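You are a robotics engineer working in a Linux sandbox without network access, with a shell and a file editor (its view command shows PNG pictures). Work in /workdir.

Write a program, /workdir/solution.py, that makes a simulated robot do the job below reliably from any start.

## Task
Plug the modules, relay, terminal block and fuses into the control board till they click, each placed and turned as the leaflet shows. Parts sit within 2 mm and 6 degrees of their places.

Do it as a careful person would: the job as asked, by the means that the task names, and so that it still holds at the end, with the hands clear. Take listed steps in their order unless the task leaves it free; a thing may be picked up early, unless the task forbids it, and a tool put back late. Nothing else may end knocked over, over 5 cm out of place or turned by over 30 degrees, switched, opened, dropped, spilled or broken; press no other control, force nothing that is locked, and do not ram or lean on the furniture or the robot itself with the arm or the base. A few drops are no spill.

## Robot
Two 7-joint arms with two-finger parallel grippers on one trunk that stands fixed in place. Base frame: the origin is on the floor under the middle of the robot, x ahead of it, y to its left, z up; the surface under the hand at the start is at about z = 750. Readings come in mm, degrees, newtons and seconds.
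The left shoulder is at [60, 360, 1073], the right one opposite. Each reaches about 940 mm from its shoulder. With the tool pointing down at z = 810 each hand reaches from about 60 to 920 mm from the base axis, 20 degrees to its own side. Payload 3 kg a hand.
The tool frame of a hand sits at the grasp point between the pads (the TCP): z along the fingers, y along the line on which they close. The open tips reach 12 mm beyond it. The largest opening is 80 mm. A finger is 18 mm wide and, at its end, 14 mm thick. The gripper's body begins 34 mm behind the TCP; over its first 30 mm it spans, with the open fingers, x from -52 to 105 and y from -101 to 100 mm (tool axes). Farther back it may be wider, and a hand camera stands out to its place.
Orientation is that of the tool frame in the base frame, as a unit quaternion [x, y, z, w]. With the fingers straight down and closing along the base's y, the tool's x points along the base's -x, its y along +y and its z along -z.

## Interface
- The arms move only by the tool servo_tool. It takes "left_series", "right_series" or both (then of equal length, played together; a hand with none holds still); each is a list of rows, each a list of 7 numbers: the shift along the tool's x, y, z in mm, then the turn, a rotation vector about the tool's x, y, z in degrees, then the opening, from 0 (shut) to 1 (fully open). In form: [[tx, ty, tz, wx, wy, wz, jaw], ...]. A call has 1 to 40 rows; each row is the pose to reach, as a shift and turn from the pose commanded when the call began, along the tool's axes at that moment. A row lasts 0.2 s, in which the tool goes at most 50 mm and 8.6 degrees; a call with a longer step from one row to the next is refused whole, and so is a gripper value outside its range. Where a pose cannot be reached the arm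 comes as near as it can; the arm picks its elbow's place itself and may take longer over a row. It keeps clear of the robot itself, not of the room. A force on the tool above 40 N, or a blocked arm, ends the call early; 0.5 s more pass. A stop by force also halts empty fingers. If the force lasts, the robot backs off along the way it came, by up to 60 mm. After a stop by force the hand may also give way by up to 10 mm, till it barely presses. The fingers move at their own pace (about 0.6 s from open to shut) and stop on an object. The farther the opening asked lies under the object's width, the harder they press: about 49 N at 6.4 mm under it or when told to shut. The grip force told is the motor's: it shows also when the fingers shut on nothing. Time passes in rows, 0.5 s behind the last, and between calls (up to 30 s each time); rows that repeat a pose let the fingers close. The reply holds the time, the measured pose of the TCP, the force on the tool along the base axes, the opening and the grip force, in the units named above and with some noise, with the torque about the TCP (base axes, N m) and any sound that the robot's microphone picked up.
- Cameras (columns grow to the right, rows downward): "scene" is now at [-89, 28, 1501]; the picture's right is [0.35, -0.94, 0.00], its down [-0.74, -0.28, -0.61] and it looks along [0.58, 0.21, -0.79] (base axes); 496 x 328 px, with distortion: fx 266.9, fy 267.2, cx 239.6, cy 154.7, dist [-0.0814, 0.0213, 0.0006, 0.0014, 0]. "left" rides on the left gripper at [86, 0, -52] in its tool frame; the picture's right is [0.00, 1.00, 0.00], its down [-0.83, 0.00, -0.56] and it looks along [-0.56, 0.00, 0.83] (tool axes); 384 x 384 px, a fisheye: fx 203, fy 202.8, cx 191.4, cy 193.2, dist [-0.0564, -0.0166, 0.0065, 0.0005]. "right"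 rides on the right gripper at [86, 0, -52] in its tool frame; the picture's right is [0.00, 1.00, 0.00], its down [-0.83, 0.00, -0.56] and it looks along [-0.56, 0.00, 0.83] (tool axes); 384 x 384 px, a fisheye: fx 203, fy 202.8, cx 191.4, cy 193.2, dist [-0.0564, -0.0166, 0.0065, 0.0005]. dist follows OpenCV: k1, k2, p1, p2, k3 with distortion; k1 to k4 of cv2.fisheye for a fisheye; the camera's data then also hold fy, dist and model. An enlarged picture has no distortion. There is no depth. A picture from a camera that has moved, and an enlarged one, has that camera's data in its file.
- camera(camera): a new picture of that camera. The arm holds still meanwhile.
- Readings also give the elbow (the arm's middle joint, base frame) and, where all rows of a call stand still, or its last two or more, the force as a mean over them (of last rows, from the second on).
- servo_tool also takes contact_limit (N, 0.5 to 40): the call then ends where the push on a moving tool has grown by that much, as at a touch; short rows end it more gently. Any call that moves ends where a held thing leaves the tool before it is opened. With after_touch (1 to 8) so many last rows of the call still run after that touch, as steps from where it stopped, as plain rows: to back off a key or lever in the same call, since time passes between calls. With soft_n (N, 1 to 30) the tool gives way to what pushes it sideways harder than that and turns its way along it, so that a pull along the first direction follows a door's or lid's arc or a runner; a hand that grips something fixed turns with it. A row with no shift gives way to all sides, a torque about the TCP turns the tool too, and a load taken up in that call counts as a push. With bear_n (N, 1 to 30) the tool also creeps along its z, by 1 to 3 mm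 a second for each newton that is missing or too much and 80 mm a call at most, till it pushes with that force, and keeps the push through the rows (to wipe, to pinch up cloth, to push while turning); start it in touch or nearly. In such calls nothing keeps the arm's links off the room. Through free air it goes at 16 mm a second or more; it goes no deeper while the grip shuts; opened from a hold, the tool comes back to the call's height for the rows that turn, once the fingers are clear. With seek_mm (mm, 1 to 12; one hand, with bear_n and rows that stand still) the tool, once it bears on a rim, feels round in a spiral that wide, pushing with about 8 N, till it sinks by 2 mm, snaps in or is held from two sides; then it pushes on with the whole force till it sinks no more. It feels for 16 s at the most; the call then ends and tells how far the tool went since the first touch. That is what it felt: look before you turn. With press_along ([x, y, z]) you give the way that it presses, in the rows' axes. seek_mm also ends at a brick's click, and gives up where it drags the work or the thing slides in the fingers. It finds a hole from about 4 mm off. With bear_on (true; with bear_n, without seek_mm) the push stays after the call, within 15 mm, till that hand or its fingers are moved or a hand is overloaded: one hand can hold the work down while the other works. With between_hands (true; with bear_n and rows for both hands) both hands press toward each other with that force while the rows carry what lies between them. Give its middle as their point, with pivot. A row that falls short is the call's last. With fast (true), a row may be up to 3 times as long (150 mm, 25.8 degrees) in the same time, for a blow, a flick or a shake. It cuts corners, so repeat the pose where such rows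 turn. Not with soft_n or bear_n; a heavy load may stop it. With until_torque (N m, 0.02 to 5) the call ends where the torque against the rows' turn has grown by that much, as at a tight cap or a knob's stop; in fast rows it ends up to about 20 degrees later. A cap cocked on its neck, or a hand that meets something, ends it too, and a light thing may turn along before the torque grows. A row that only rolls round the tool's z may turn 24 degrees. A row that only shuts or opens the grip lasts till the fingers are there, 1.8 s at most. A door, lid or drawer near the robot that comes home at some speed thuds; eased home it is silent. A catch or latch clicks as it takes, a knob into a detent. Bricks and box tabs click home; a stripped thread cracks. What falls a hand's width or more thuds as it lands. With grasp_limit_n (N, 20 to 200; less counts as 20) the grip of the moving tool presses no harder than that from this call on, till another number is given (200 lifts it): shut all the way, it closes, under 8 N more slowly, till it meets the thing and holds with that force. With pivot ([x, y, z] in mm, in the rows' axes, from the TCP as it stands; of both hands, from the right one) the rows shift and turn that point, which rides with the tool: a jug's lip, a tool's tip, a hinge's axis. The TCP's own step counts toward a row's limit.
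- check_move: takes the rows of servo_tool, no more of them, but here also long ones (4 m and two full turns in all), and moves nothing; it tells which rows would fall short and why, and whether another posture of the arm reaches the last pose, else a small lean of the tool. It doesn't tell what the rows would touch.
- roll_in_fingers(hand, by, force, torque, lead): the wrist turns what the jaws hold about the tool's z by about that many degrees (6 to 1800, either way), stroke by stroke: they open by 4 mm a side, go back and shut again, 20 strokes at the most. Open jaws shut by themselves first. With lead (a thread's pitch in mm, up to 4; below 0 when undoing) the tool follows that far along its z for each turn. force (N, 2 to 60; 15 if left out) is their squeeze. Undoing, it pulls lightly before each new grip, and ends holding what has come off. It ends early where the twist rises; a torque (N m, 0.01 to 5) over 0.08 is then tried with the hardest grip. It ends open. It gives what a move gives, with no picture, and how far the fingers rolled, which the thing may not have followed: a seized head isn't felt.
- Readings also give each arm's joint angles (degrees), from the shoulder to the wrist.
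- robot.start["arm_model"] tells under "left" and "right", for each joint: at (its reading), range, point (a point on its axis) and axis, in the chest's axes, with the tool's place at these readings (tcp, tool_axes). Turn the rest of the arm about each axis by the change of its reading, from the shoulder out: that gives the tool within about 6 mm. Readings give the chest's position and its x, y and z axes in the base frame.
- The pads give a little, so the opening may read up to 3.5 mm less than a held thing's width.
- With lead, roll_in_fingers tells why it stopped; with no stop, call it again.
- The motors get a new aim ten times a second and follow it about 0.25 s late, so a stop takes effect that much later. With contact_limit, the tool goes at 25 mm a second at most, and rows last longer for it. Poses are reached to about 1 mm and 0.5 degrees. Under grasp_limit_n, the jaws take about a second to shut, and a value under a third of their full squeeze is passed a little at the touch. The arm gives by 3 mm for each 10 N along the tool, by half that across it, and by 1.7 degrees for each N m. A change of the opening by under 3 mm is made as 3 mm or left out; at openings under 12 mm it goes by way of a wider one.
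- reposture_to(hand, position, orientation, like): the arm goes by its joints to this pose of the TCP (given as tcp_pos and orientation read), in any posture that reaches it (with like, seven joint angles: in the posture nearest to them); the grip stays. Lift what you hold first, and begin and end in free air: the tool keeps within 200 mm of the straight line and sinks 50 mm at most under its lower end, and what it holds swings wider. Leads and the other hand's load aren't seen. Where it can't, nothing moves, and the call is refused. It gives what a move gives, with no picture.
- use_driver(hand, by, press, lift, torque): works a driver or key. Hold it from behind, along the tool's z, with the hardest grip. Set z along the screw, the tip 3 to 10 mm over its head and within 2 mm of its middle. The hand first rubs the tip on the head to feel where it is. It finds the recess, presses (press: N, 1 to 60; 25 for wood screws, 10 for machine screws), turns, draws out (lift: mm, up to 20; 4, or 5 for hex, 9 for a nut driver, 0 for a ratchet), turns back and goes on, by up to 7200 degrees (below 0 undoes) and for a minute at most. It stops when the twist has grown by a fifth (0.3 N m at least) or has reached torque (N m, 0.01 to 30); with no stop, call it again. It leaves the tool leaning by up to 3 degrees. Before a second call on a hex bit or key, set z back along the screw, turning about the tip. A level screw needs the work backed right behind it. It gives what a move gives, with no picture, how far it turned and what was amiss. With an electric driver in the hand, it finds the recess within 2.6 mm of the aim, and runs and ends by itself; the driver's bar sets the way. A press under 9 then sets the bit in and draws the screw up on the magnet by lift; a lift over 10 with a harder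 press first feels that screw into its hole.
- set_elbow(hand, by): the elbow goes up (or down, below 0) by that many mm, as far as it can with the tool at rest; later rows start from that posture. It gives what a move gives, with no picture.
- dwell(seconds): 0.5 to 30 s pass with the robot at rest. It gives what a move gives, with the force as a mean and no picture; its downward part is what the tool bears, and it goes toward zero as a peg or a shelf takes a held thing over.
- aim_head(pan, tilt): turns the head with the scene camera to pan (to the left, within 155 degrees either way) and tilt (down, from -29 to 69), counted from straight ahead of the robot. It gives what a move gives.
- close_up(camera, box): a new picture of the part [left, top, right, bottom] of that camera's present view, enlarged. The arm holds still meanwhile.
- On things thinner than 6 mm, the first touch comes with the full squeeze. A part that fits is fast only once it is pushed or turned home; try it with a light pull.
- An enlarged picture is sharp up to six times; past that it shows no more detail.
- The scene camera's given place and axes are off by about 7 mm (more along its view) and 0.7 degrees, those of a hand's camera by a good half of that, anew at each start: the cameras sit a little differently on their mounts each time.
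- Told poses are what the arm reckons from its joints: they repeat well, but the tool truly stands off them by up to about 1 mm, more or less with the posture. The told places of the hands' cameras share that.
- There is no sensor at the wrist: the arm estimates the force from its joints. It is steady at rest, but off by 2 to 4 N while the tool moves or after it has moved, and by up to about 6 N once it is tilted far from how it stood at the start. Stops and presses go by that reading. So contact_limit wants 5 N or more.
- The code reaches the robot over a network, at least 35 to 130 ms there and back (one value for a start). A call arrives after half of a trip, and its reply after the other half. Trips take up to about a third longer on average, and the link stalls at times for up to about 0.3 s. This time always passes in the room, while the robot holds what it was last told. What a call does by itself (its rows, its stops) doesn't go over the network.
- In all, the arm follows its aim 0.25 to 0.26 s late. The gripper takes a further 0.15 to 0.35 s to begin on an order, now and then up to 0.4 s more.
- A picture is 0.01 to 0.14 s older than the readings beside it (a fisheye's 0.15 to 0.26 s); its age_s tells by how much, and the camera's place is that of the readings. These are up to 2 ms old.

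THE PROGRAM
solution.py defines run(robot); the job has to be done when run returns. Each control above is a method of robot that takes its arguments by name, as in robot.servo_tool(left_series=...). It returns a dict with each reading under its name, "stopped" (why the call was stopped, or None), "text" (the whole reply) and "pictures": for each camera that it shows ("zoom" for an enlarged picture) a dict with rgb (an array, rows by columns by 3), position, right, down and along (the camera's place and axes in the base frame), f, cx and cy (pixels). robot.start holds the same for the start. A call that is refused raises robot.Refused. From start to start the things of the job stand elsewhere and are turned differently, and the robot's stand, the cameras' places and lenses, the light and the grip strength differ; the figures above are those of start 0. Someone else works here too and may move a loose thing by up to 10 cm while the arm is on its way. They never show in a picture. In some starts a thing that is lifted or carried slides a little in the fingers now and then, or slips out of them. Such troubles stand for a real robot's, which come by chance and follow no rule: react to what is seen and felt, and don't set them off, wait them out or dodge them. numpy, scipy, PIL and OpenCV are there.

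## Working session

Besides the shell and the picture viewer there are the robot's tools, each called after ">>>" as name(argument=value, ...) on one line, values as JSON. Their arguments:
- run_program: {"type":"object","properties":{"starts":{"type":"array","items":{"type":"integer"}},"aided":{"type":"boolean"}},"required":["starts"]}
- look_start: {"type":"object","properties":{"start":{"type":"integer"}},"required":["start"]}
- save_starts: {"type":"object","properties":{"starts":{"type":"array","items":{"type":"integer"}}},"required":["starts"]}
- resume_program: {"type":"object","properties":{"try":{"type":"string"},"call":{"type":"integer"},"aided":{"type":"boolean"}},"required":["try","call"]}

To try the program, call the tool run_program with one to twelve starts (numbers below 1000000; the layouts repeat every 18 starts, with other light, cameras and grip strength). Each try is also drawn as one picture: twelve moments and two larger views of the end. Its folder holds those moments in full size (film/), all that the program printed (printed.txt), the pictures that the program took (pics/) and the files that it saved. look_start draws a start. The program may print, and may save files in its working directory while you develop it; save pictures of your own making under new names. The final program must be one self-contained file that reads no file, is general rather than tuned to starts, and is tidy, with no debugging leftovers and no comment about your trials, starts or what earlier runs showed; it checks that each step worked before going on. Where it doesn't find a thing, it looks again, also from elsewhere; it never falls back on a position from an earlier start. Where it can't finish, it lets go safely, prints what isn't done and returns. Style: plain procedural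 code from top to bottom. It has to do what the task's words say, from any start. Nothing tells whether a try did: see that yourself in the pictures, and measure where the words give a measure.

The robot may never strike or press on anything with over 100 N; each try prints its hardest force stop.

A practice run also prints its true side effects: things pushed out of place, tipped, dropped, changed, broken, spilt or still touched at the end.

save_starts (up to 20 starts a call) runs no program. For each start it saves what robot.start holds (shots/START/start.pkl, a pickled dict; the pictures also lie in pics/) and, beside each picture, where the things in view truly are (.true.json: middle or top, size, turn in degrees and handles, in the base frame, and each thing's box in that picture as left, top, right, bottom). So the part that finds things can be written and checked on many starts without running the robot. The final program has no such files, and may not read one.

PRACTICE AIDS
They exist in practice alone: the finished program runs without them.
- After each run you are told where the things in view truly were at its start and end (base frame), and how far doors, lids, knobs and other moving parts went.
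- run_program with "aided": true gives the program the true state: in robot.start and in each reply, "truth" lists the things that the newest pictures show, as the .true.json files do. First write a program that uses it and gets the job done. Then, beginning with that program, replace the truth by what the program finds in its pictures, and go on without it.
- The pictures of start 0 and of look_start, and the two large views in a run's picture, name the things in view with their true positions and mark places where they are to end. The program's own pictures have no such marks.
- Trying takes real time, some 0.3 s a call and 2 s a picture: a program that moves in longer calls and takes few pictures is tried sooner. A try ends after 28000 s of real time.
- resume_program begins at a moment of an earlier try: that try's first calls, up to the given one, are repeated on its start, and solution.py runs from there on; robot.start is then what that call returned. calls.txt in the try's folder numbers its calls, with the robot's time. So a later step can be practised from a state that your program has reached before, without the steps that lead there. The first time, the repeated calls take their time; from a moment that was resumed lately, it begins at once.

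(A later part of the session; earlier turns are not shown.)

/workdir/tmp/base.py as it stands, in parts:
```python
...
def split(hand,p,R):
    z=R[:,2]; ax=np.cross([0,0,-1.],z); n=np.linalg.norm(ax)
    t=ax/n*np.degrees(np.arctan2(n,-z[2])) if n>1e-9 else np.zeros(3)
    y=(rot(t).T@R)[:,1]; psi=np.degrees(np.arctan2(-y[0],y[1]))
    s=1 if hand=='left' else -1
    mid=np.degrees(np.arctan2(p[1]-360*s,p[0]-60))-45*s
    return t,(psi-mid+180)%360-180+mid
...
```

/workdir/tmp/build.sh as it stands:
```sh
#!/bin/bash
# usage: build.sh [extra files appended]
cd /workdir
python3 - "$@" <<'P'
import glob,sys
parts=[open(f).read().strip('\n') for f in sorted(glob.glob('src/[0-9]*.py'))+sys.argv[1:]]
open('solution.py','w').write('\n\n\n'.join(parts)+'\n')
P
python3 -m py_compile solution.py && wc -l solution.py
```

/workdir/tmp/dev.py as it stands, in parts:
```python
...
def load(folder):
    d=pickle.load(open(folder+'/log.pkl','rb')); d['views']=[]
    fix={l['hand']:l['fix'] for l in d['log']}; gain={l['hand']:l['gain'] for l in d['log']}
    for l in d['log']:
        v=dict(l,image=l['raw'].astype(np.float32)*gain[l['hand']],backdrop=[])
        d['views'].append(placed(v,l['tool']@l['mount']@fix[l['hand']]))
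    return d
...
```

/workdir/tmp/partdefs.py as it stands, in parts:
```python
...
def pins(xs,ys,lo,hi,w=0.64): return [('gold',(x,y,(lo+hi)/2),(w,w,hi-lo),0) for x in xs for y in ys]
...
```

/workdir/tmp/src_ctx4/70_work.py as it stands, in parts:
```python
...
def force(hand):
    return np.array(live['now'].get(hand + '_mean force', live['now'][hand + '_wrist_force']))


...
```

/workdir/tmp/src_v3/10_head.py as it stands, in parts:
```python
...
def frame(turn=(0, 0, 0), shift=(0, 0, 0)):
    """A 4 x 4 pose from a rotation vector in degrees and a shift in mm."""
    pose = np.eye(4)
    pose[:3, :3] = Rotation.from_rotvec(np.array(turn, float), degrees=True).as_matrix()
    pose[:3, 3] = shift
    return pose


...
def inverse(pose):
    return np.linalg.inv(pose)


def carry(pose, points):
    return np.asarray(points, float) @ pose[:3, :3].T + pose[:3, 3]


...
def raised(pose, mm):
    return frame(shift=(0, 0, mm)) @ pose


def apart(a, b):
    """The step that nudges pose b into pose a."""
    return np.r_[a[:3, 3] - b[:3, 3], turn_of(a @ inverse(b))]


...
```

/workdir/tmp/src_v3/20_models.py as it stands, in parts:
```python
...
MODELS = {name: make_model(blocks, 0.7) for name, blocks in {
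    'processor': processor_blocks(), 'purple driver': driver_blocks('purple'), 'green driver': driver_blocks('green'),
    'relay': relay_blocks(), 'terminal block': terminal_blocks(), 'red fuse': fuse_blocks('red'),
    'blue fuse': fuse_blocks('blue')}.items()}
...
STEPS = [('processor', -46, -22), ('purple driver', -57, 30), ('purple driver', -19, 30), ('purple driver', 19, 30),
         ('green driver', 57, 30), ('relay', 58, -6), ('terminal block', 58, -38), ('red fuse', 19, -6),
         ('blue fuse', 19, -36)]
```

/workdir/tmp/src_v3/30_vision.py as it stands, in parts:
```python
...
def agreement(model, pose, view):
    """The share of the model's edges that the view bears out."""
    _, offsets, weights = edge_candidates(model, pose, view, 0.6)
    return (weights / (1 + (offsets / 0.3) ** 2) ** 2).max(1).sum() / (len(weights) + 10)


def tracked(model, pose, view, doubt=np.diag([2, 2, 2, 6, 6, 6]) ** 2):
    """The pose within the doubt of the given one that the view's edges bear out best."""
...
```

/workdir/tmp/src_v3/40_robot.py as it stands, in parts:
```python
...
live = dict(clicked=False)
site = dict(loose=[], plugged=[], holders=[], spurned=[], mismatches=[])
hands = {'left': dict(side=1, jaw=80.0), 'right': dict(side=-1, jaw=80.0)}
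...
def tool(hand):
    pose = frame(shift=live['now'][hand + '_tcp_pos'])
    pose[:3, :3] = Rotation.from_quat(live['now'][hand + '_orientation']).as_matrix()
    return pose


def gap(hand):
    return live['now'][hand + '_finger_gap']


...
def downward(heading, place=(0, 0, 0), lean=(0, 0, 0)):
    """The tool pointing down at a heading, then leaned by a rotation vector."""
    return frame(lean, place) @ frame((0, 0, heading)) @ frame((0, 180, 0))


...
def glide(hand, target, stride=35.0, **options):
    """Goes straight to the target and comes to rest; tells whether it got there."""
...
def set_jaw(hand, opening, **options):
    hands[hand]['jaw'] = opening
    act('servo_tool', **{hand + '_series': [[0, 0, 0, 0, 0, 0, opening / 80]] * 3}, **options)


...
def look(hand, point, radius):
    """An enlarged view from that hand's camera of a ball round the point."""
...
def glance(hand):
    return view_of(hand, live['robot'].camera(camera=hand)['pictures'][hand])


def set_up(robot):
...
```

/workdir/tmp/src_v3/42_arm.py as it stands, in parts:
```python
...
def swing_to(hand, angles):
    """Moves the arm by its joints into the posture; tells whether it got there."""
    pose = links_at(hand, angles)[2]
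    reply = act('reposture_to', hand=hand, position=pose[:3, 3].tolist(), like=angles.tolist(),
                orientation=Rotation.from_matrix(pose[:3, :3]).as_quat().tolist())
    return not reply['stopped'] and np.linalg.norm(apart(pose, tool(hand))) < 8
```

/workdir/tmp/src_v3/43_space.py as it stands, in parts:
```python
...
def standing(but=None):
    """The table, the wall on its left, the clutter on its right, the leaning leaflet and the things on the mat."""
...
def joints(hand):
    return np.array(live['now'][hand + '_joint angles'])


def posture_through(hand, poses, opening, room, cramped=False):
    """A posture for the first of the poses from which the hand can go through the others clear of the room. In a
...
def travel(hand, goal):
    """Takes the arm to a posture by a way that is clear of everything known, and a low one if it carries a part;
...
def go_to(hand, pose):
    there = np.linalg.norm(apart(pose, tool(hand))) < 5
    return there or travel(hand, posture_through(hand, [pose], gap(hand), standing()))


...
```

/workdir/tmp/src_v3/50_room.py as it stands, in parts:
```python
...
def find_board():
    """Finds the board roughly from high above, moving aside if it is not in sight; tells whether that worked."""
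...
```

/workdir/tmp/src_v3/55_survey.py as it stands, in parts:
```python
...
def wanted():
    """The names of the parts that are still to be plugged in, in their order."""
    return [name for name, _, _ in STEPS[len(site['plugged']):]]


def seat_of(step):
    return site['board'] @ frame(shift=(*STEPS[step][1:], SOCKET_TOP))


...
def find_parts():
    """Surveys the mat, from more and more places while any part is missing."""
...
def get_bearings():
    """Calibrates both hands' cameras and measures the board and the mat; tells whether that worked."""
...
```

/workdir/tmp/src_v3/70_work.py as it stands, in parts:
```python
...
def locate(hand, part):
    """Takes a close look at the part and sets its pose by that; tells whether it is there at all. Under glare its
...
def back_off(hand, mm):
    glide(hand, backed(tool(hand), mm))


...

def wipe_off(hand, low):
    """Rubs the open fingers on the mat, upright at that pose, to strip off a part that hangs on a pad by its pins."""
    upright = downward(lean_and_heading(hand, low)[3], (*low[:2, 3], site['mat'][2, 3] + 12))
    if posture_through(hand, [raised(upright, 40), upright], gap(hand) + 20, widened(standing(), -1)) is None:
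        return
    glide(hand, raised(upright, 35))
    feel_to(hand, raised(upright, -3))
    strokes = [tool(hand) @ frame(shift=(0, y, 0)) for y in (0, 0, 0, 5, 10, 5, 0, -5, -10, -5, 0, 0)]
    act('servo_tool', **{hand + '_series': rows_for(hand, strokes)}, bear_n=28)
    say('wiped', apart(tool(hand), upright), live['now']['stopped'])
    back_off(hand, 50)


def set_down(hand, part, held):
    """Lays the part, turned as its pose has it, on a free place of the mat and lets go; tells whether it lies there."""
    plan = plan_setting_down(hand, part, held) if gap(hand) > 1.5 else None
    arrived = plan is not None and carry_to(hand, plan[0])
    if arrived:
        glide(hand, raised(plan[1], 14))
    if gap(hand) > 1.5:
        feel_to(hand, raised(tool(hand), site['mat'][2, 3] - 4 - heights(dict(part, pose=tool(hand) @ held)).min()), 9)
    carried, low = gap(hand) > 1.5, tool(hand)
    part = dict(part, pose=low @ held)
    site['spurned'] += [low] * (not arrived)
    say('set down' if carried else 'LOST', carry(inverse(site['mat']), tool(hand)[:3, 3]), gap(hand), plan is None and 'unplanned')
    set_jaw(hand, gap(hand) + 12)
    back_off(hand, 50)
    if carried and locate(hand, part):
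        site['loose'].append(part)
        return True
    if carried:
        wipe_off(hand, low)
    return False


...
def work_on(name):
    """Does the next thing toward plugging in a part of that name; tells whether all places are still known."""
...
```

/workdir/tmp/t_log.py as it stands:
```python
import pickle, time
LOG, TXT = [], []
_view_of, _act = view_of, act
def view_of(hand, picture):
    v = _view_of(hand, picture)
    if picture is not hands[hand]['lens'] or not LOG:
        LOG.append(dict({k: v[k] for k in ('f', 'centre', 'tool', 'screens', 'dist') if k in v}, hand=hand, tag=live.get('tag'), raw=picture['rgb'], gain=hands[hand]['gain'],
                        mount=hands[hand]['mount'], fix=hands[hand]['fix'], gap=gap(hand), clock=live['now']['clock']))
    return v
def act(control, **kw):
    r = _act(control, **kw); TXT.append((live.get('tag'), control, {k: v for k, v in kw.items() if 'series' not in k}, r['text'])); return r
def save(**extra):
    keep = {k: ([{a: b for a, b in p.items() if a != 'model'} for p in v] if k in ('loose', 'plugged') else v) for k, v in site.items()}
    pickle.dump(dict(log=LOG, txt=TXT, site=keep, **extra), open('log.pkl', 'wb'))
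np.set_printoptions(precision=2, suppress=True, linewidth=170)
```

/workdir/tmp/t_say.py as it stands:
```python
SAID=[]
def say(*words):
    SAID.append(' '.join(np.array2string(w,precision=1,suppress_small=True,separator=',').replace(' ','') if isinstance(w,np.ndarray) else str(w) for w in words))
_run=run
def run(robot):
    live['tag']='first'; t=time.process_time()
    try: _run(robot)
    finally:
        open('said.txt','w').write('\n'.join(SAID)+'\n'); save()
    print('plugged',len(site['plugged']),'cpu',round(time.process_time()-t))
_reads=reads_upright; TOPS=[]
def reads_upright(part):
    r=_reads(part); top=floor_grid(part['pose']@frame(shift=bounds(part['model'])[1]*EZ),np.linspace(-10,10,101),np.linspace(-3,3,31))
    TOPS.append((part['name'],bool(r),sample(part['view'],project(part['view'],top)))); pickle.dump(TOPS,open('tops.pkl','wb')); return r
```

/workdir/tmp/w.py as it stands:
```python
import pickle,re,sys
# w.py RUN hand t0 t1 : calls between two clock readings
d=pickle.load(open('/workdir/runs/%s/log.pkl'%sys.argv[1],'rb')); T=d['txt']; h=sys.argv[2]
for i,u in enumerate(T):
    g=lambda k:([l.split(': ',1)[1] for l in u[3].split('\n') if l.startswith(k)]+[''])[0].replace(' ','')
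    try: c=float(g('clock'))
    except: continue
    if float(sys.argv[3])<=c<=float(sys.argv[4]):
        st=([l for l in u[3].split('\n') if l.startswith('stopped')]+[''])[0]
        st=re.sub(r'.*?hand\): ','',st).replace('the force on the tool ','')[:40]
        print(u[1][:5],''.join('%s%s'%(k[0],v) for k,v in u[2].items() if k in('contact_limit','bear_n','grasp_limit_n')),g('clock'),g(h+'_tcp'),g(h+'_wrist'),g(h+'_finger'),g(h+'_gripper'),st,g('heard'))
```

```bash
cd /workdir && python3 - <<'P'
s=open('src/70_work.py').read()
a=s.index('def wipe_off(hand, low):'); b=s.index('def set_down(hand, part, held):')
new='''def strip_off(hand, held):
    """Frees a part that may hang on a pad by its pins: lowers the open fingers to either side of a corner of the
    board's base, which levers the part's head up."""
    side = -np.sign(held[1, 2])
    set_jaw(hand, 50)
    for end, turn in itertools.product((1, -1), (0, 180)):
        corner = site['mat'] @ frame((0, 0, -45 * end), (98 * end, -60, 0))
        low = corner @ downward(turn, (0, 0, 12.5)) @ frame(shift=(0, -7 * side, 0))
        if travel(hand, posture_through(hand, [raised(low, 40), low], 50, standing())):
            glide(hand, raised(low, 14), contact_limit=12)
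            glide(hand, low, 2, contact_limit=28)
            say('levered', end, turn, apart(tool(hand), low), force(hand), live['now']['stopped'])
            glide(hand, tool(hand) @ frame(shift=(0, 6 * side, 0)), 2, contact_limit=20)
            say('drawn', apart(tool(hand), low), force(hand), live['now']['stopped'])
            back_off(hand, 50)
            return


'''
s=s[:a]+new+s[b:]
s=s.replace("        wipe_off(hand, low)\n","        strip_off(hand, held)\n")
open('src/70_work.py','w').write(s)
P
cat > tmp/t_strip.py <<'E'
START=int(open('/workdir/tmp/go2.txt').read().split()[0])
_say2=say
def say(*w):
    _say2(*w); print(SAID[-1][:150]) if w[0] in ('levered','drawn','STATE') else None
    if w and w[0] in ('levered','drawn','STATE'): look('left',carry(tool('left'),(0,0,8)),45)
def run(robot):
    class R: start=pickle.load(open(f'/workdir/shots/{START}/start.pkl','rb'))
    set_up(R); home=joints('left')
    live.update(robot=robot,now=robot.start,tag='first')
    try:
        for h in ('right','left'): hands[h]['jaw']=gap(h)
        say('STATE',gap('left'),tool('left')[:3,3])
        glide('left',raised(tool('left'),100)); set_jaw('left',80); set_jaw('right',80); print(swing_to('left',home), find_board(), get_bearings())
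        site['plugged']=[dict(name=n,model=MODELS[n],pose=seat_of(j)) for j,(n,_,_) in enumerate(STEPS[:3])]
        go_to('left',downward(0,carry(site['mat'],(130,-115,70)))); say('STATE')
        strip_off('left',frame((90,0,0))); say('STATE')
    finally:
        open('said.txt','w').write('\n'.join(SAID)+'\n'); save()
E
python3 -c "
import numpy as np
from scipy.spatial.transform import Rotation as R
print(R.from_rotvec([90,0,0],degrees=True).as_matrix().round())"
echo 111 > tmp/go2.txt; tmp/build.sh tmp/t_log.py tmp/t_say.py tmp/t_strip.py
```

```text
[[ 1.  0.  0.]
 [ 0.  0. -1.]
 [ 0.  1.  0.]]
2035 solution.py
```

>>> save_starts(starts=[111,112,117])

```text
shots/111: start.pkl, pics/000_scene.true.json, pics/000_right.true.json, pics/000_left.true.json
shots/112: start.pkl, pics/000_scene.true.json, pics/000_right.true.json, pics/000_left.true.json
shots/117: start.pkl, pics/000_scene.true.json, pics/000_right.true.json, pics/000_left.true.json
```

>>> resume_program(try="057_start111", call=223)

```text
start 111: the program ran to its end; ended at 377 s after 29 calls; force stops 0; side effects: none; picture: runs/059_start111/film.png
truly, at the start (base frame, mm): purple driver module middle [429.0, 479.0, 759.0], turned -101.0 degrees; purple driver module middle [424.0, 308.0, 759.0], turned 2.0 degrees; purple driver module middle [675.0, 403.0, 759.0], turned -100.0 degrees; green driver module middle [672.0, 320.0, 759.0], turned 19.0 degrees; processor module middle [447.0, 212.0, 760.0], turned -2.0 degrees; red blade fuse middle [481.0, 260.0, 754.0], turned -58.0 degrees; blue blade fuse middle [684.0, 249.0, 754.0], turned 14.0 degrees; orange relay middle [517.0, 234.0, 760.0], turned 170.0 degrees; terminal block middle [468.0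, 385.0, 758.0], turned -43.0 degrees; glue bottle cap middle [570.0, -20.0, 901.0], turned -90.0 degrees; glue bottle middle [570.0, -20.0, 821.0], turned -90.0 degrees; parts holder middle [587.0, 240.0, 759.0], turned -90.0 degrees; desk lamp middle [951.0, -50.0, 978.0], turned -60.0 degrees
truly, at the end (base frame, mm): purple driver module middle [627.0, 449.0, 783.0], turned -90.0 degrees; purple driver module middle [627.0, 487.0, 783.0], turned -89.0 degrees; purple driver module middle [545.0, 320.0, 763.0], turned -90.0 degrees; green driver module middle [672.0, 320.0, 759.0], turned 19.0 degrees; processor module middle [575.0, 477.0, 780.0], turned -90.0 degrees; red blade fuse middle [481.0, 260.0, 754.0], turned -58.0 degrees; blue blade fuse middle [684.0, 249.0, 754.0], turned 14.0 degrees; orange relay middle [517.0, 234.0, 760.0], turned 170.0 degrees; terminal block middle [468.0, 385.0, 758.0], turned -43.0 degrees; parts holder middle [587.0, 240.0, 759.0], turned -90.0 degrees; glue bottle cap middle [570.0, -20.0, 901.0], turned -90.0 degrees; control board leaflet middle [854.0, 444.0, 885.0], turned -95.0 degrees; glue bottle middle [570.0, -20.0, 821.0], turned -90.0 degrees
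STATE 32.8 [482.5,309.8,815.7]
True True True
STATE
levered 1 0 [2.9,-3.7,5.4,0.,-1.,-0.4] [3.2,-7.6,8.3] None
drawn [4.5,-6.1,0.4,0.1,-0.2,-0.5] [-1.4,-6.3,0.6] None
STATE
```

```bash
cd /workdir; ls runs | tail -4; cat > tmp/v10.py <<'E'
import pickle,sys,numpy as np,cv2
run=sys.argv[1]; L=pickle.load(open(f'/workdir/runs/{run}/log.pkl','rb'))['log']
ims=[cv2.resize(np.clip(L[int(k)]['raw']*L[int(k)]['gain']*1.3,0,255).astype(np.uint8),(300,300)) for k in sys.argv[2:]]
while len(ims)%4: ims.append(ims[0]*0)
cv2.imwrite('/workdir/tmp/v9.png',np.vstack([np.hstack(ims[i:i+4]) for i in range(0,len(ims),4)])[...,::-1])
E
python3 tmp/v10.py 059_start111 1 -4 -3 -2 -1; python3 tmp/w.py 059_start111 left 362 378
```

```text
057_start120
057_start121
057_start122
059_start111
repos  363.3 [483.0,299.1,822.9] [1.9,-0.1,0.4] 80.1 0.1  
servo  365.9 [483.1,299.4,823.1] [1.8,0.0,0.4] 50.0 0.0  
repos  370.0 [533.3,336.3,805.0] [-0.8,-0.9,-0.1] 50.0 0.1  
servo c12 371.9 [533.5,336.2,779.1] [0.0,-0.3,-0.6] 50.0 0.1  
servo c28 374.3 [536.3,332.7,770.4] [3.2,-7.6,8.3] 51.2 4.2  
servo c20 375.7 [537.9,330.3,765.4] [-1.4,-6.3,0.6] 50.7 1.7  
servo  377.0 [538.3,332.3,815.4] [-0.9,-0.5,0.8] 50.0 0.1  
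```

View /workdir/tmp/v9.png

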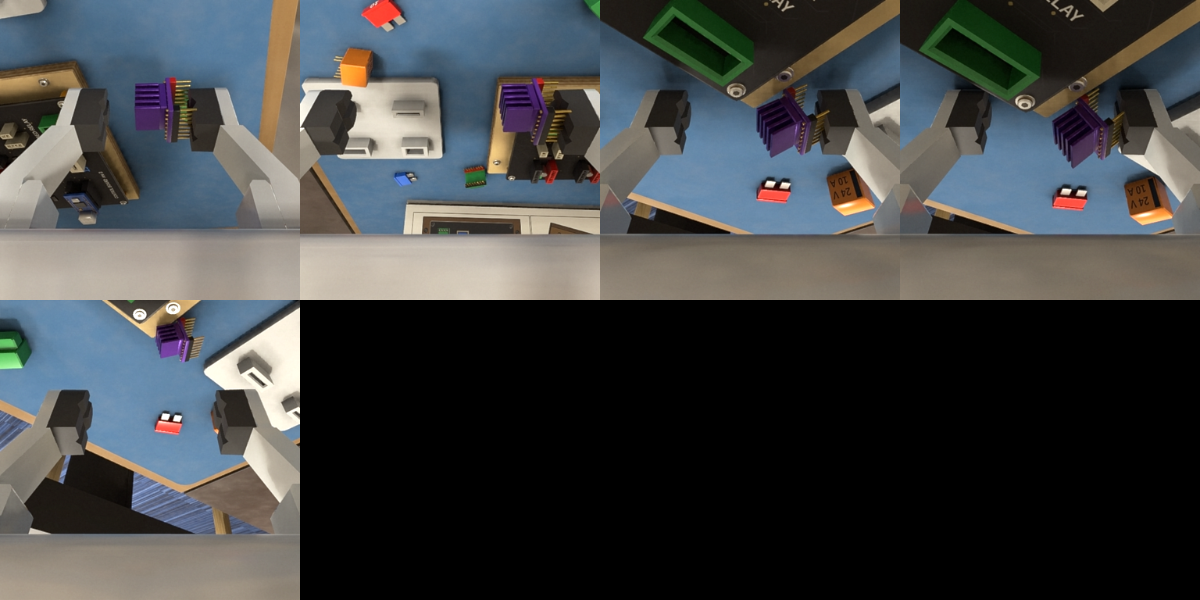

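```bash
cd /workdir; python3 - <<'P'
s=open('src/70_work.py').read()
a=s.index('def strip_off(hand, held):'); b=s.index('def set_down(hand, part, held):')
new='''def strip_off(hand, part, held, width):
    """Frees a part that is seen to hang on a pad by its pins. The open fingers go down on either side of a corner of
    the board's base, which levers the part's head up."""
    side = -np.sign(held[1, 2])
    for end, turn in itertools.product((1, -1), (0, 180)):
        on_pad = frame(shift=(0, side * (gap(hand) - width) / 2, 0)) @ held
        if not locate(hand, dict(part, pose=tool(hand) @ on_pad)):
            return
        set_jaw(hand, 50)
        corner = site['mat'] @ frame((0, 0, -45 * end), (98 * end, -60, 0))
        low = corner @ downward(turn, (0, 0, 12.5)) @ frame(shift=(0, -7 * side, 0))
        if travel(hand, posture_through(hand, [raised(low, 40), low], 50, standing())):
            if glide(hand, raised(low, 14), contact_limit=12):
                glide(hand, low, 2, contact_limit=28)
                say('levered', end, turn, apart(tool(hand), low), force(hand), live['now']['stopped'])
                glide(hand, tool(hand) @ frame(shift=(0, 6 * side, 0)), 2, contact_limit=20)
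                say('drawn', apart(tool(hand), low), force(hand), live['now']['stopped'])
            back_off(hand, 50)


'''
s=s[:a]+new+s[b:]
s=s.replace("""    carried, low = gap(hand) > 1.5, tool(hand)
""","""    width, low = gap(hand), tool(hand)
""").replace("say('set down' if carried else 'LOST'","say('set down' if width > 1.5 else 'LOST'").replace("""    set_jaw(hand, gap(hand) + 12)
    back_off(hand, 50)
    if carried and locate(hand, part):
        site['loose'].append(part)
        return True
    if carried:
        strip_off(hand, held)
""","""    set_jaw(hand, width + 12)
    back_off(hand, 50)
    if width > 1.5 and locate(hand, part):
        site['loose'].append(part)
        return True
    if width > 1.5:
        strip_off(hand, part, held, width)
""")
open('src/70_work.py','w').write(s)
P
cat > tmp/t_strip.py <<'E'
START=int(open('/workdir/tmp/go2.txt').read().split()[0])
_say2=say
def say(*w):
    _say2(*w)
    if w and w[0] in ('levered','drawn'): look('left',carry(tool('left'),(0,0,8)),45)
def run(robot):
    class R: start=pickle.load(open(f'/workdir/shots/{START}/start.pkl','rb'))
    set_up(R); home=joints('left')
    live.update(robot=robot,now=robot.start,tag='first')
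    try:
        for h in ('right','left'): hands[h]['jaw']=gap(h)
        width=gap('left')-12; low=tool('left'); say('STATE',width,tool('left')[:3,3])
        glide('left',raised(tool('left'),100)); set_jaw('left',80); set_jaw('right',80); print(swing_to('left',home), find_board(), get_bearings())
        site['plugged']=[dict(name=n,model=MODELS[n],pose=seat_of(j)) for j,(n,_,_) in enumerate(STEPS[:3])]
        site['loose']=[]; stations_only=wanted; find_parts()
        go_to('left',low); set_jaw('left',width+12)
        M=MODELS['purple driver']; part=dict(name='purple driver',model=M)
        v=look('left',carry(tool('left'),(0,6,4)),25); best=[]
        for a in (90,-90):
            held=frame((90,0,0))@frame((0,0,a)); held[:3,3]=np.array([0,0,4.5])-held[:3,:3]@M['middle']
            p=tracked(M,tool('left')@frame(shift=(0,6,0))@held,v); best.append((agreement(M,p,v),held)); say('cand',a,best[-1][0],apart(inverse(tool('left'))@p,held))
        strip_off('left',part,max(best,key=lambda b:b[0])[1],width); say('STATE')
        find_parts()
        for _ in range(5):
            say('=====',round(live['now']['clock']))
            if not work_on(wanted()[0]): find_parts()
            if len(site['plugged'])>=4: break
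    finally:
        open('said.txt','w').write('\n'.join(SAID)+'\n'); save()
E
sed -n '/^def find_parts/,/^def \|^$/p' src/55_survey.py; echo 112 > tmp/go2.txt; tmp/build.sh tmp/t_log.py tmp/t_say.py tmp/t_strip.py
```

```text
def find_parts():
    """Surveys the mat, from more and more places while any part is missing."""
    clear_away('right')
    for count, faint in ((2, 0.5), (5, 0.12), (7, 0.12)):
        survey([station(*place) for place in STATIONS[:count]], faint)
        say('survey', count, [part['name'][:2] for part in site['loose']])
        if len(site['loose']) == len(wanted()):
            break

2048 solution.py
```

```bash
cd /workdir && sed -i "s/site\['loose'\]=\[\]; stations_only=wanted; find_parts()/clear_away('right'); survey([station(*p) for p in STATIONS[:2]],0.5)/" tmp/t_strip.py && grep -n "survey(" tmp/t_strip.py && cat tmp/go2.txt && tmp/build.sh tmp/t_log.py tmp/t_say.py tmp/t_strip.py
```

```text
15:        clear_away('right'); survey([station(*p) for p in STATIONS[:2]],0.5)
112
2048 solution.py
```

>>> resume_program(try="057_start112", call=199)

```text
start 112: the program ran to its end; ended at 742 s after 263 calls; force stops 0; side effects: none; picture: runs/060_start112/film.png
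truly, at the start (base frame, mm): purple driver module middle [407.0, 190.0, 759.0], turned 77.0 degrees; purple driver module middle [589.0, 450.0, 759.0], turned -172.0 degrees; purple driver module middle [385.0, 91.0, 759.0], turned -105.0 degrees; green driver module middle [445.0, 97.0, 759.0], turned -104.0 degrees; processor module middle [457.0, 380.0, 760.0], turned 47.0 degrees; red blade fuse middle [386.0, 249.0, 754.0], turned 48.0 degrees; blue blade fuse middle [403.0, 306.0, 754.0], turned -74.0 degrees; orange relay middle [448.0, 147.0, 760.0], turned -88.0 degrees; terminal block middle [624.0, 142.0, 758.0], turned 30.0 degrees; glue bottle cap middle [520.0, -120.0, 901.0], turned -90.0 degrees; glue bottle middle [520.0, -120.0, 821.0], turned -90.0 degrees; parts holder middle [537.0, 140.0, 759.0], turned -90.0 degrees; control board leaflet middle [789.0, 320.0, 885.0], turned -90.0 degrees
truly, at the end (base frame, mm): purple driver module middle [577.0, 349.0, 783.0], turned -90.0 degrees; purple driver module middle [577.0, 311.0, 783.0], turned -90.0 degrees; purple driver module middle [577.0, 387.0, 783.0], turned -90.0 degrees; green driver module middle [445.0, 97.0, 759.0], turned -104.0 degrees; processor module middle [525.0, 377.0, 780.0], turned -90.0 degrees; red blade fuse middle [386.0, 249.0, 754.0], turned 48.0 degrees; blue blade fuse middle [403.0, 306.0, 754.0], turned -74.0 degrees; orange relay middle [448.0, 147.0, 760.0], turned -88.0 degrees; terminal block middle [624.0, 142.0, 758.0], turned 30.0 degrees; parts holder middle [537.0, 140.0, 759.0], turned -90.0 degrees; control board leaflet middle [790.0, 320.0, 885.0], turned -90.0 degrees; glue bottle cap middle [520.0, -120.0, 901.0], turned -90.0 degrees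; glue bottle middle [520.0, -120.0, 821.0], turned -90.0 degrees
True True True
```

```bash
cd /workdir; grep -v "^board seen\|^press" runs/060_start112/said.txt | cut -c1-150
```

```text
STATE 20.299999999999997 [433.4,210.2,817.6]
board cost 1.3
cand 90 0.45409223841827595 [1.8,6.8,3.3,-11.2,3.6,-0.]
cand -90 0.700674978480384 [-0.3,6.9,3.5,-11.2,0.4,0.1]
locate [0.8,-0.4,-3.5,1.8,-11.1,-0.] m1.9 a0.70 low 49.2 tilt 102
levered 1 0 [-0.1,0.5,0.7,0.1,-0.2,-0.1] [0.3,0.1,4.1] None
drawn [3.7,-3.8,0.6,0.2,-0.2,-0.2] [-0.5,0.,4.8] None
locate [8.3,-6.4,-2.2,-118.5,65.4,87.] m-1.3 a0.18 low 44.0 tilt 39
STATE
survey 2 ['te', 're', 'bl', 'pu', 're', 'gr']
===== 388
plan right move [0.,0.,0.,32.5] 20.3 [92.7,-75.5,10.2]
locate [-0.5,0.8,0.9,0.4,0.,0.3] m2.1 a0.80 low -0.1 tilt 180
locate [-0.2,0.1,0.3,-0.,-0.1,0.1] m2.0 a0.71 low 0.3 tilt 180
down [-0.2,-0.2,0.,-0.,0.,-0.] low None
gap 19.4 20.3
set down [121.,-114.4,16.2] 19.4 False
locate [-2.8,4.8,-6.3,-25.5,-16.3,3.1] m2.4 a0.70 low 0.1 tilt 100
===== 445
plan right give [-0.8,0.8,0.,-54.1] 20.3 [115.3,-117.5,7.6]
locate [0.4,-1.3,0.2,0.1,-0.8,-0.2] m2.2 a0.72 low 0.4 tilt 99
locate [-0.4,-0.,-0.,0.1,-0.4,0.1] m2.1 a0.70 low 0.5 tilt 99
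down [0.8,-0.,-0.,0.1,-0.1,-0.1]  None
gap 20.1 20.3
plan left plug [-55.,0.2,0.,0.] 11.2 [109.3,-70.4,81.]
locate [0.1,-0.2,0.4,-0.1,-0.8,0.6] m2.2 a0.67 low 69.7 tilt 55
locate [0.1,-0.2,-0.,-0.,-0.,0.1] m2.3 a0.70 low 69.6 tilt 55
down [-0.1,0.4,0.4,0.1,-0.2,0.2]  None
gap 10.6 11.2
offered off [0.1,-0.4,0.3,-0.1,-0.8,0.7]
badly held
LOST [19.1,30.1,94.] 0.0 unplanned
survey 2 ['te', 're', 'bl', 're', 'gr', 'pu']
===== 514
plan left drag [0.,-15.,0.,-0.] 0 [-5.,137.2,12.2]
locate [1.1,0.4,0.6,-2.9,14.3,4.5] m2.6 a0.73 low 0.2 tilt 99
locate [0.4,-0.1,0.3,-0.4,-5.6,0.3] m2.5 a0.66 low 0.3 tilt 98
drag [0.2,-0.9,0.1,-0.2,-0.3,-0.] [-39.,22.5,0.] 10.0 [0.6,-0.1,1.2]
dragged [-8.,1.5,0.6,-0.4,-0.6,-0.3] None [0.7,-5.2,10.4]
dragged [-17.2,9.6,-4.4,-0.4,-0.6,-0.2] None [-0.2,-1.9,8.3]
survey 2 ['te', 're', 'pu', 'bl', 're', 'gr']
===== 584
plan left move [3.3,-12.6,0.,14.7] 25.2 [-7.1,128.4,9.3]
locate [-0.7,-0.,0.8,0.3,-0.5,-0.4] m2.1 a0.67 low 0.0 tilt 93
locate [-0.2,-0.,0.3,-0.,0.3,-0.1] m1.9 a0.66 low 0.3 tilt 93
down [0.2,0.1,0.3,0.,0.2,-0.2] low None
gap 24.3 25.5
set down [121.1,-119.2,14.7] 24.3 False
locate [0.2,1.3,-0.1,-0.3,-0.1,-0.2] m2.2 a0.72 low 0.1 tilt 93
===== 649
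plan right give [6.5,-2.2,0.,73.9] 15.2 [118.7,-115.5,10.2]
locate [-0.9,1.1,0.3,0.6,-0.1,0.2] m2.3 a0.70 low 0.4 tilt 93
locate [0.1,0.3,-0.1,-1.,0.3,0.1] m2.1 a0.64 low 0.3 tilt 94
down [0.6,0.7,-0.,0.1,-0.2,-0.2] low None
gap 15.2 15.2
plan left plug [-55.,-0.2,0.,90.] 11.2 [110.9,-70.1,83.3]
locate [0.3,-0.5,-1.1,-0.6,0.,-0.3] m2.2 a0.64 low 68.5 tilt 56
locate [0.1,-0.2,-0.5,0.3,0.1,-0.] m2.2 a0.68 low 68.0 tilt 55
down [0.1,0.4,0.1,-0.3,-0.,-0.1]  None
gap 10.6 11.2
offered off [0.4,-0.8,-1.6,-0.3,0.1,-0.4]
held [0.2,-0.3,1.2,-0.1,-0.4,-0.1] a0.69 0
board [-0.6,-0.,0.8,0.,0.2,-0.1] 0.98
felt [1.,-0.2,5.1,0.,-0.1,0.1]
sought [0.8,-0.1,4.1,-0.3,-0.4,0.4] True [-0.2, 0.1, -0.9]
seek [0.8,-0.3,-1.,-0.1,-0.7,0.2] True
locate [-0.2,0.,0.4,-0.4,-0.2,0.2] m2.5 a0.74 low 21.0 tilt 0
```

```bash
cd /workdir && cat > tmp/t_peek.py <<'E'
def run(robot):
    class R: start=pickle.load(open('/workdir/shots/117/start.pkl','rb'))
    set_up(R); live.update(robot=robot,now=robot.start,tag='first')
    print({k:v for k,v in robot.start.items() if k in('clock','stopped','heard','left_tcp_pos','left_finger_gap','left_gripper_force','left_wrist_force','left_orientation')})
    look('left',carry(tool('left'),(0,0,5)),28); glance('left'); save()
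E
tmp/build.sh tmp/t_log.py tmp/t_peek.py
```

```text
2008 solution.py
```

>>> resume_program(try="057_start117", call=266)

```text
start 117: the program ran to its end; ended at 379 s after 2 calls; force stops 1, the hardest at 40 N; side effects: mb driver y is still touched; picture: runs/061_start117/film.png
truly, at the start (base frame, mm): purple driver module middle [451.0, 204.0, 759.0], turned 30.0 degrees; purple driver module middle [446.0, 400.0, 759.0], turned -1.0 degrees; purple driver module middle [625.0, 269.0, 759.0], turned -139.0 degrees; green driver module middle [453.0, 280.0, 759.0], turned -10.0 degrees; processor module middle [470.0, 458.0, 760.0], turned -86.0 degrees; red blade fuse middle [391.0, 190.0, 754.0], turned 85.0 degrees; blue blade fuse middle [461.0, 510.0, 754.0], turned -94.0 degrees; orange relay middle [629.0, 105.0, 760.0], turned -96.0 degrees; terminal block middle [577.0, 203.0, 758.0], turned 65.0 degrees; glue bottle cap middle [520.0, -120.0, 901.0], turned -90.0 degrees; parts holder middle [537.0, 140.0, 759.0], turned -90.0 degrees; glue bottle middle [520.0, -120.0, 821.0], turned -90.0 degrees; control board leaflet middle [780.0, 345.0, 885.0], turned -83.0 degrees
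truly, at the end (base frame, mm): purple driver module middle [577.0, 387.0, 783.0], turned -91.0 degrees; purple driver module middle [447.0, 400.0, 811.0], turned -5.0 degrees; purple driver module middle [577.0, 349.0, 783.0], turned -89.0 degrees; green driver module middle [453.0, 280.0, 759.0], turned -10.0 degrees; processor module middle [525.0, 376.0, 780.0], turned -90.0 degrees; red blade fuse middle [391.0, 190.0, 754.0], turned 84.0 degrees; blue blade fuse middle [461.0, 510.0, 754.0], turned -94.0 degrees; orange relay middle [629.0, 105.0, 760.0], turned -96.0 degrees; terminal block middle [577.0, 203.0, 758.0], turned 65.0 degrees; parts holder middle [537.0, 140.0, 759.0], turned -90.0 degrees; glue bottle cap middle [520.0, -120.0, 901.0], turned -90.0 degrees; control board leaflet middle [780.0, 345.0, 885.0], turned -83.0 degrees; glue bottle middle [520.0, -120.0, 821.0], turned -90.0 degrees
{'stopped': None, 'clock': 378.5, 'left_tcp_pos': [450.4, 398.7, 815.4], 'left_orientation': [0.016, 1.0, -0.001, -0.001], 'left_wrist_force': [-0.5, 1.1, -1.0], 'left_finger_gap': 20.0, 'left_gripper_force': 18.8}
```

```bash
cd /workdir && python3 tmp/v10.py 061_start117 0 1; python3 - <<'P'
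import glob,re
# all losses in logged runs
for f in sorted(glob.glob('runs/0[3-6]*/said.txt')):
    L=open(f).read().split('\n'); name=''
    for i,l in enumerate(L):
        if l.startswith('====='): name=l[6:20]
        if l.startswith('LOST'):
            pl=[x for x in L[:i] if x.startswith('plan')][-1]; nx=[x for x in L[i:] if x.startswith('plan')]
            pos=lambda s:re.findall(r'\[[^\]]*\]',s)[-1]
            print(f.split('/')[1][:12],name[:12],pl.split()[1][0],pl.split()[2],l.split()[1],'->',pos(nx[0]) if nx else None)
P
```

```text
032_start19 relay 535 l plug [62.7,-35.6,89.7] -> [155.9,-9.,12.3]
032_start33 processor 14 r move [239.5,-115.2,27.1] -> [262.5,-134.3,7.2]
032_start33 processor 18 r move [263.2,-132.8,13.2] -> None
034_start41 green driver l plug [60.8,13.8,88.9] -> [255.8,71.5,8.8]
034_start42 purple drive r give [135.6,-122.8,28.4] -> [137.1,-166.2,5.7]
034_start42 purple drive l move [141.6,-113.9,13.3] -> [-171.2,1.4,7.]
034_start44 terminal blo r move [119.7,-116.,27.5] -> [181.8,-12.6,10.]
038_start46 relay 678 l plug [55.8,-32.9,116.7] -> [160.5,-25.5,14.5]
038_start55 terminal blo r give [120.2,-110.3,99.2] -> [89.3,-75.4,5.5]
039_start65 purple drive l plug [-9.6,9.9,116.3] -> [-220.1,7.5,5.6]
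039_start65 purple drive l plug [21.6,23.1,117.8] -> [124.9,5.5,5.9]
039_start83 relay 665 l plug [54.,-96.,106.2] -> [108.,-144.2,10.2]
039_start83 terminal blo l plug [52.5,-78.4,111.2] -> [59.5,-187.4,5.6]
041_start62 relay 847 l plug [139.7,-100.4,40.1] -> [61.7,-6.3,30.1]
041_start63 relay 589 l plug [61.,-27.3,116.8] -> [114.7,13.3,6.5]
041_start63 blue fuse 10 l plug [45.4,-52.3,116.8] -> [96.7,-88.1,1.9]
041_start64 processor 91 l plug [60.8,-72.5,95.8] -> [66.7,-94.7,15.]
041_start68 terminal blo r give [97.7,-99.5,84.6] -> [30.5,-87.1,6.8]
041_start73 purple drive l plug [-18.7,30.1,93.5] -> [-0.,26.3,27.4]
044_start79 purple drive l move [50.9,-112.,66.3] -> [52.,-142.6,6.9]
044_start79 purple drive l move [-167.1,49.5,46.] -> [-175.,56.7,6.7]
044_start86 relay 620 l plug [69.3,-66.2,96.5] -> [117.4,14.8,5.9]
044_start86 relay 715 l plug [59.9,-15.3,118.8] -> [111.7,-82.6,9.1]
060_start112 445 l plug [19.1,30.1,94.] -> [-5.,137.2,12.2]
```

View /workdir/tmp/v9.png

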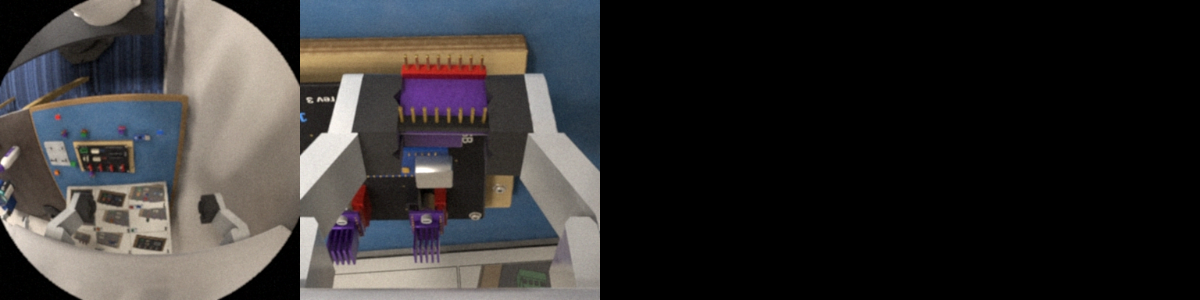

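```bash
cd /workdir && python3 tmp/final.py | tail -2 && cp solution.py tmp/final_v4.py && cp -r src tmp/src_v4 && grep -n "def strip_off" -A42 solution.py
```

```text
shadows in assemble {'name'}
lines 1943 long [] say 0
1593:def strip_off(hand, part, held, width):
1594-    """Frees a part that is seen to hang on a pad by its pins. The open fingers go down on either side of a corner of
1595-    the board's base, which levers the part's head up."""
1596-    side = -np.sign(held[1, 2])
1597-    for end, turn in itertools.product((1, -1), (0, 180)):
1598-        on_pad = frame(shift=(0, side * (gap(hand) - width) / 2, 0)) @ held
1599-        if not locate(hand, dict(part, pose=tool(hand) @ on_pad)):
1600-            return
1601-        set_jaw(hand, 50)
1602-        corner = site['mat'] @ frame((0, 0, -45 * end), (98 * end, -60, 0))
1603-        low = corner @ downward(turn, (0, 0, 12.5)) @ frame(shift=(0, -7 * side, 0))
1604-        if travel(hand, posture_through(hand, [raised(low, 40), low], 50, standing())):
1605-            if glide(hand, raised(low, 14), contact_limit=12):
1606-                glide(hand, low, 2, contact_limit=28)
1607-                glide(hand, tool(hand) @ frame(shift=(0, 6 * side, 0)), 2, contact_limit=20)
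1608-            back_off(hand, 50)
1609-
1610-
1611-def set_down(hand, part, held):
1612-    """Lays the part, turned as its pose has it, on a free place of the mat and lets go; tells whether it lies there."""
1613-    plan = plan_setting_down(hand, part, held) if gap(hand) > 1.5 else None
1614-    arrived = plan is not None and carry_to(hand, plan[0])
1615-    if arrived:
1616-        glide(hand, raised(plan[1], 14))
1617-    if gap(hand) > 1.5:
1618-        feel_to(hand, raised(tool(hand), site['mat'][2, 3] - 4 - heights(dict(part, pose=tool(hand) @ held)).min()), 9)
1619-    width, low = gap(hand), tool(hand)
1620-    part = dict(part, pose=low @ held)
1621-    site['spurned'] += [low] * (not arrived)
1622-    set_jaw(hand, width + 12)
1623-    back_off(hand, 50)
1624-    if width > 1.5 and locate(hand, part):
1625-        site['loose'].append(part)
1626-        return True
1627-    if width > 1.5:
1628-        strip_off(hand, part, held, width)
1629-    return False
1630-
1631-
1632-def is_fuse(part):
1633-    return part['name'].endswith('fuse')
1634-
1635-
```

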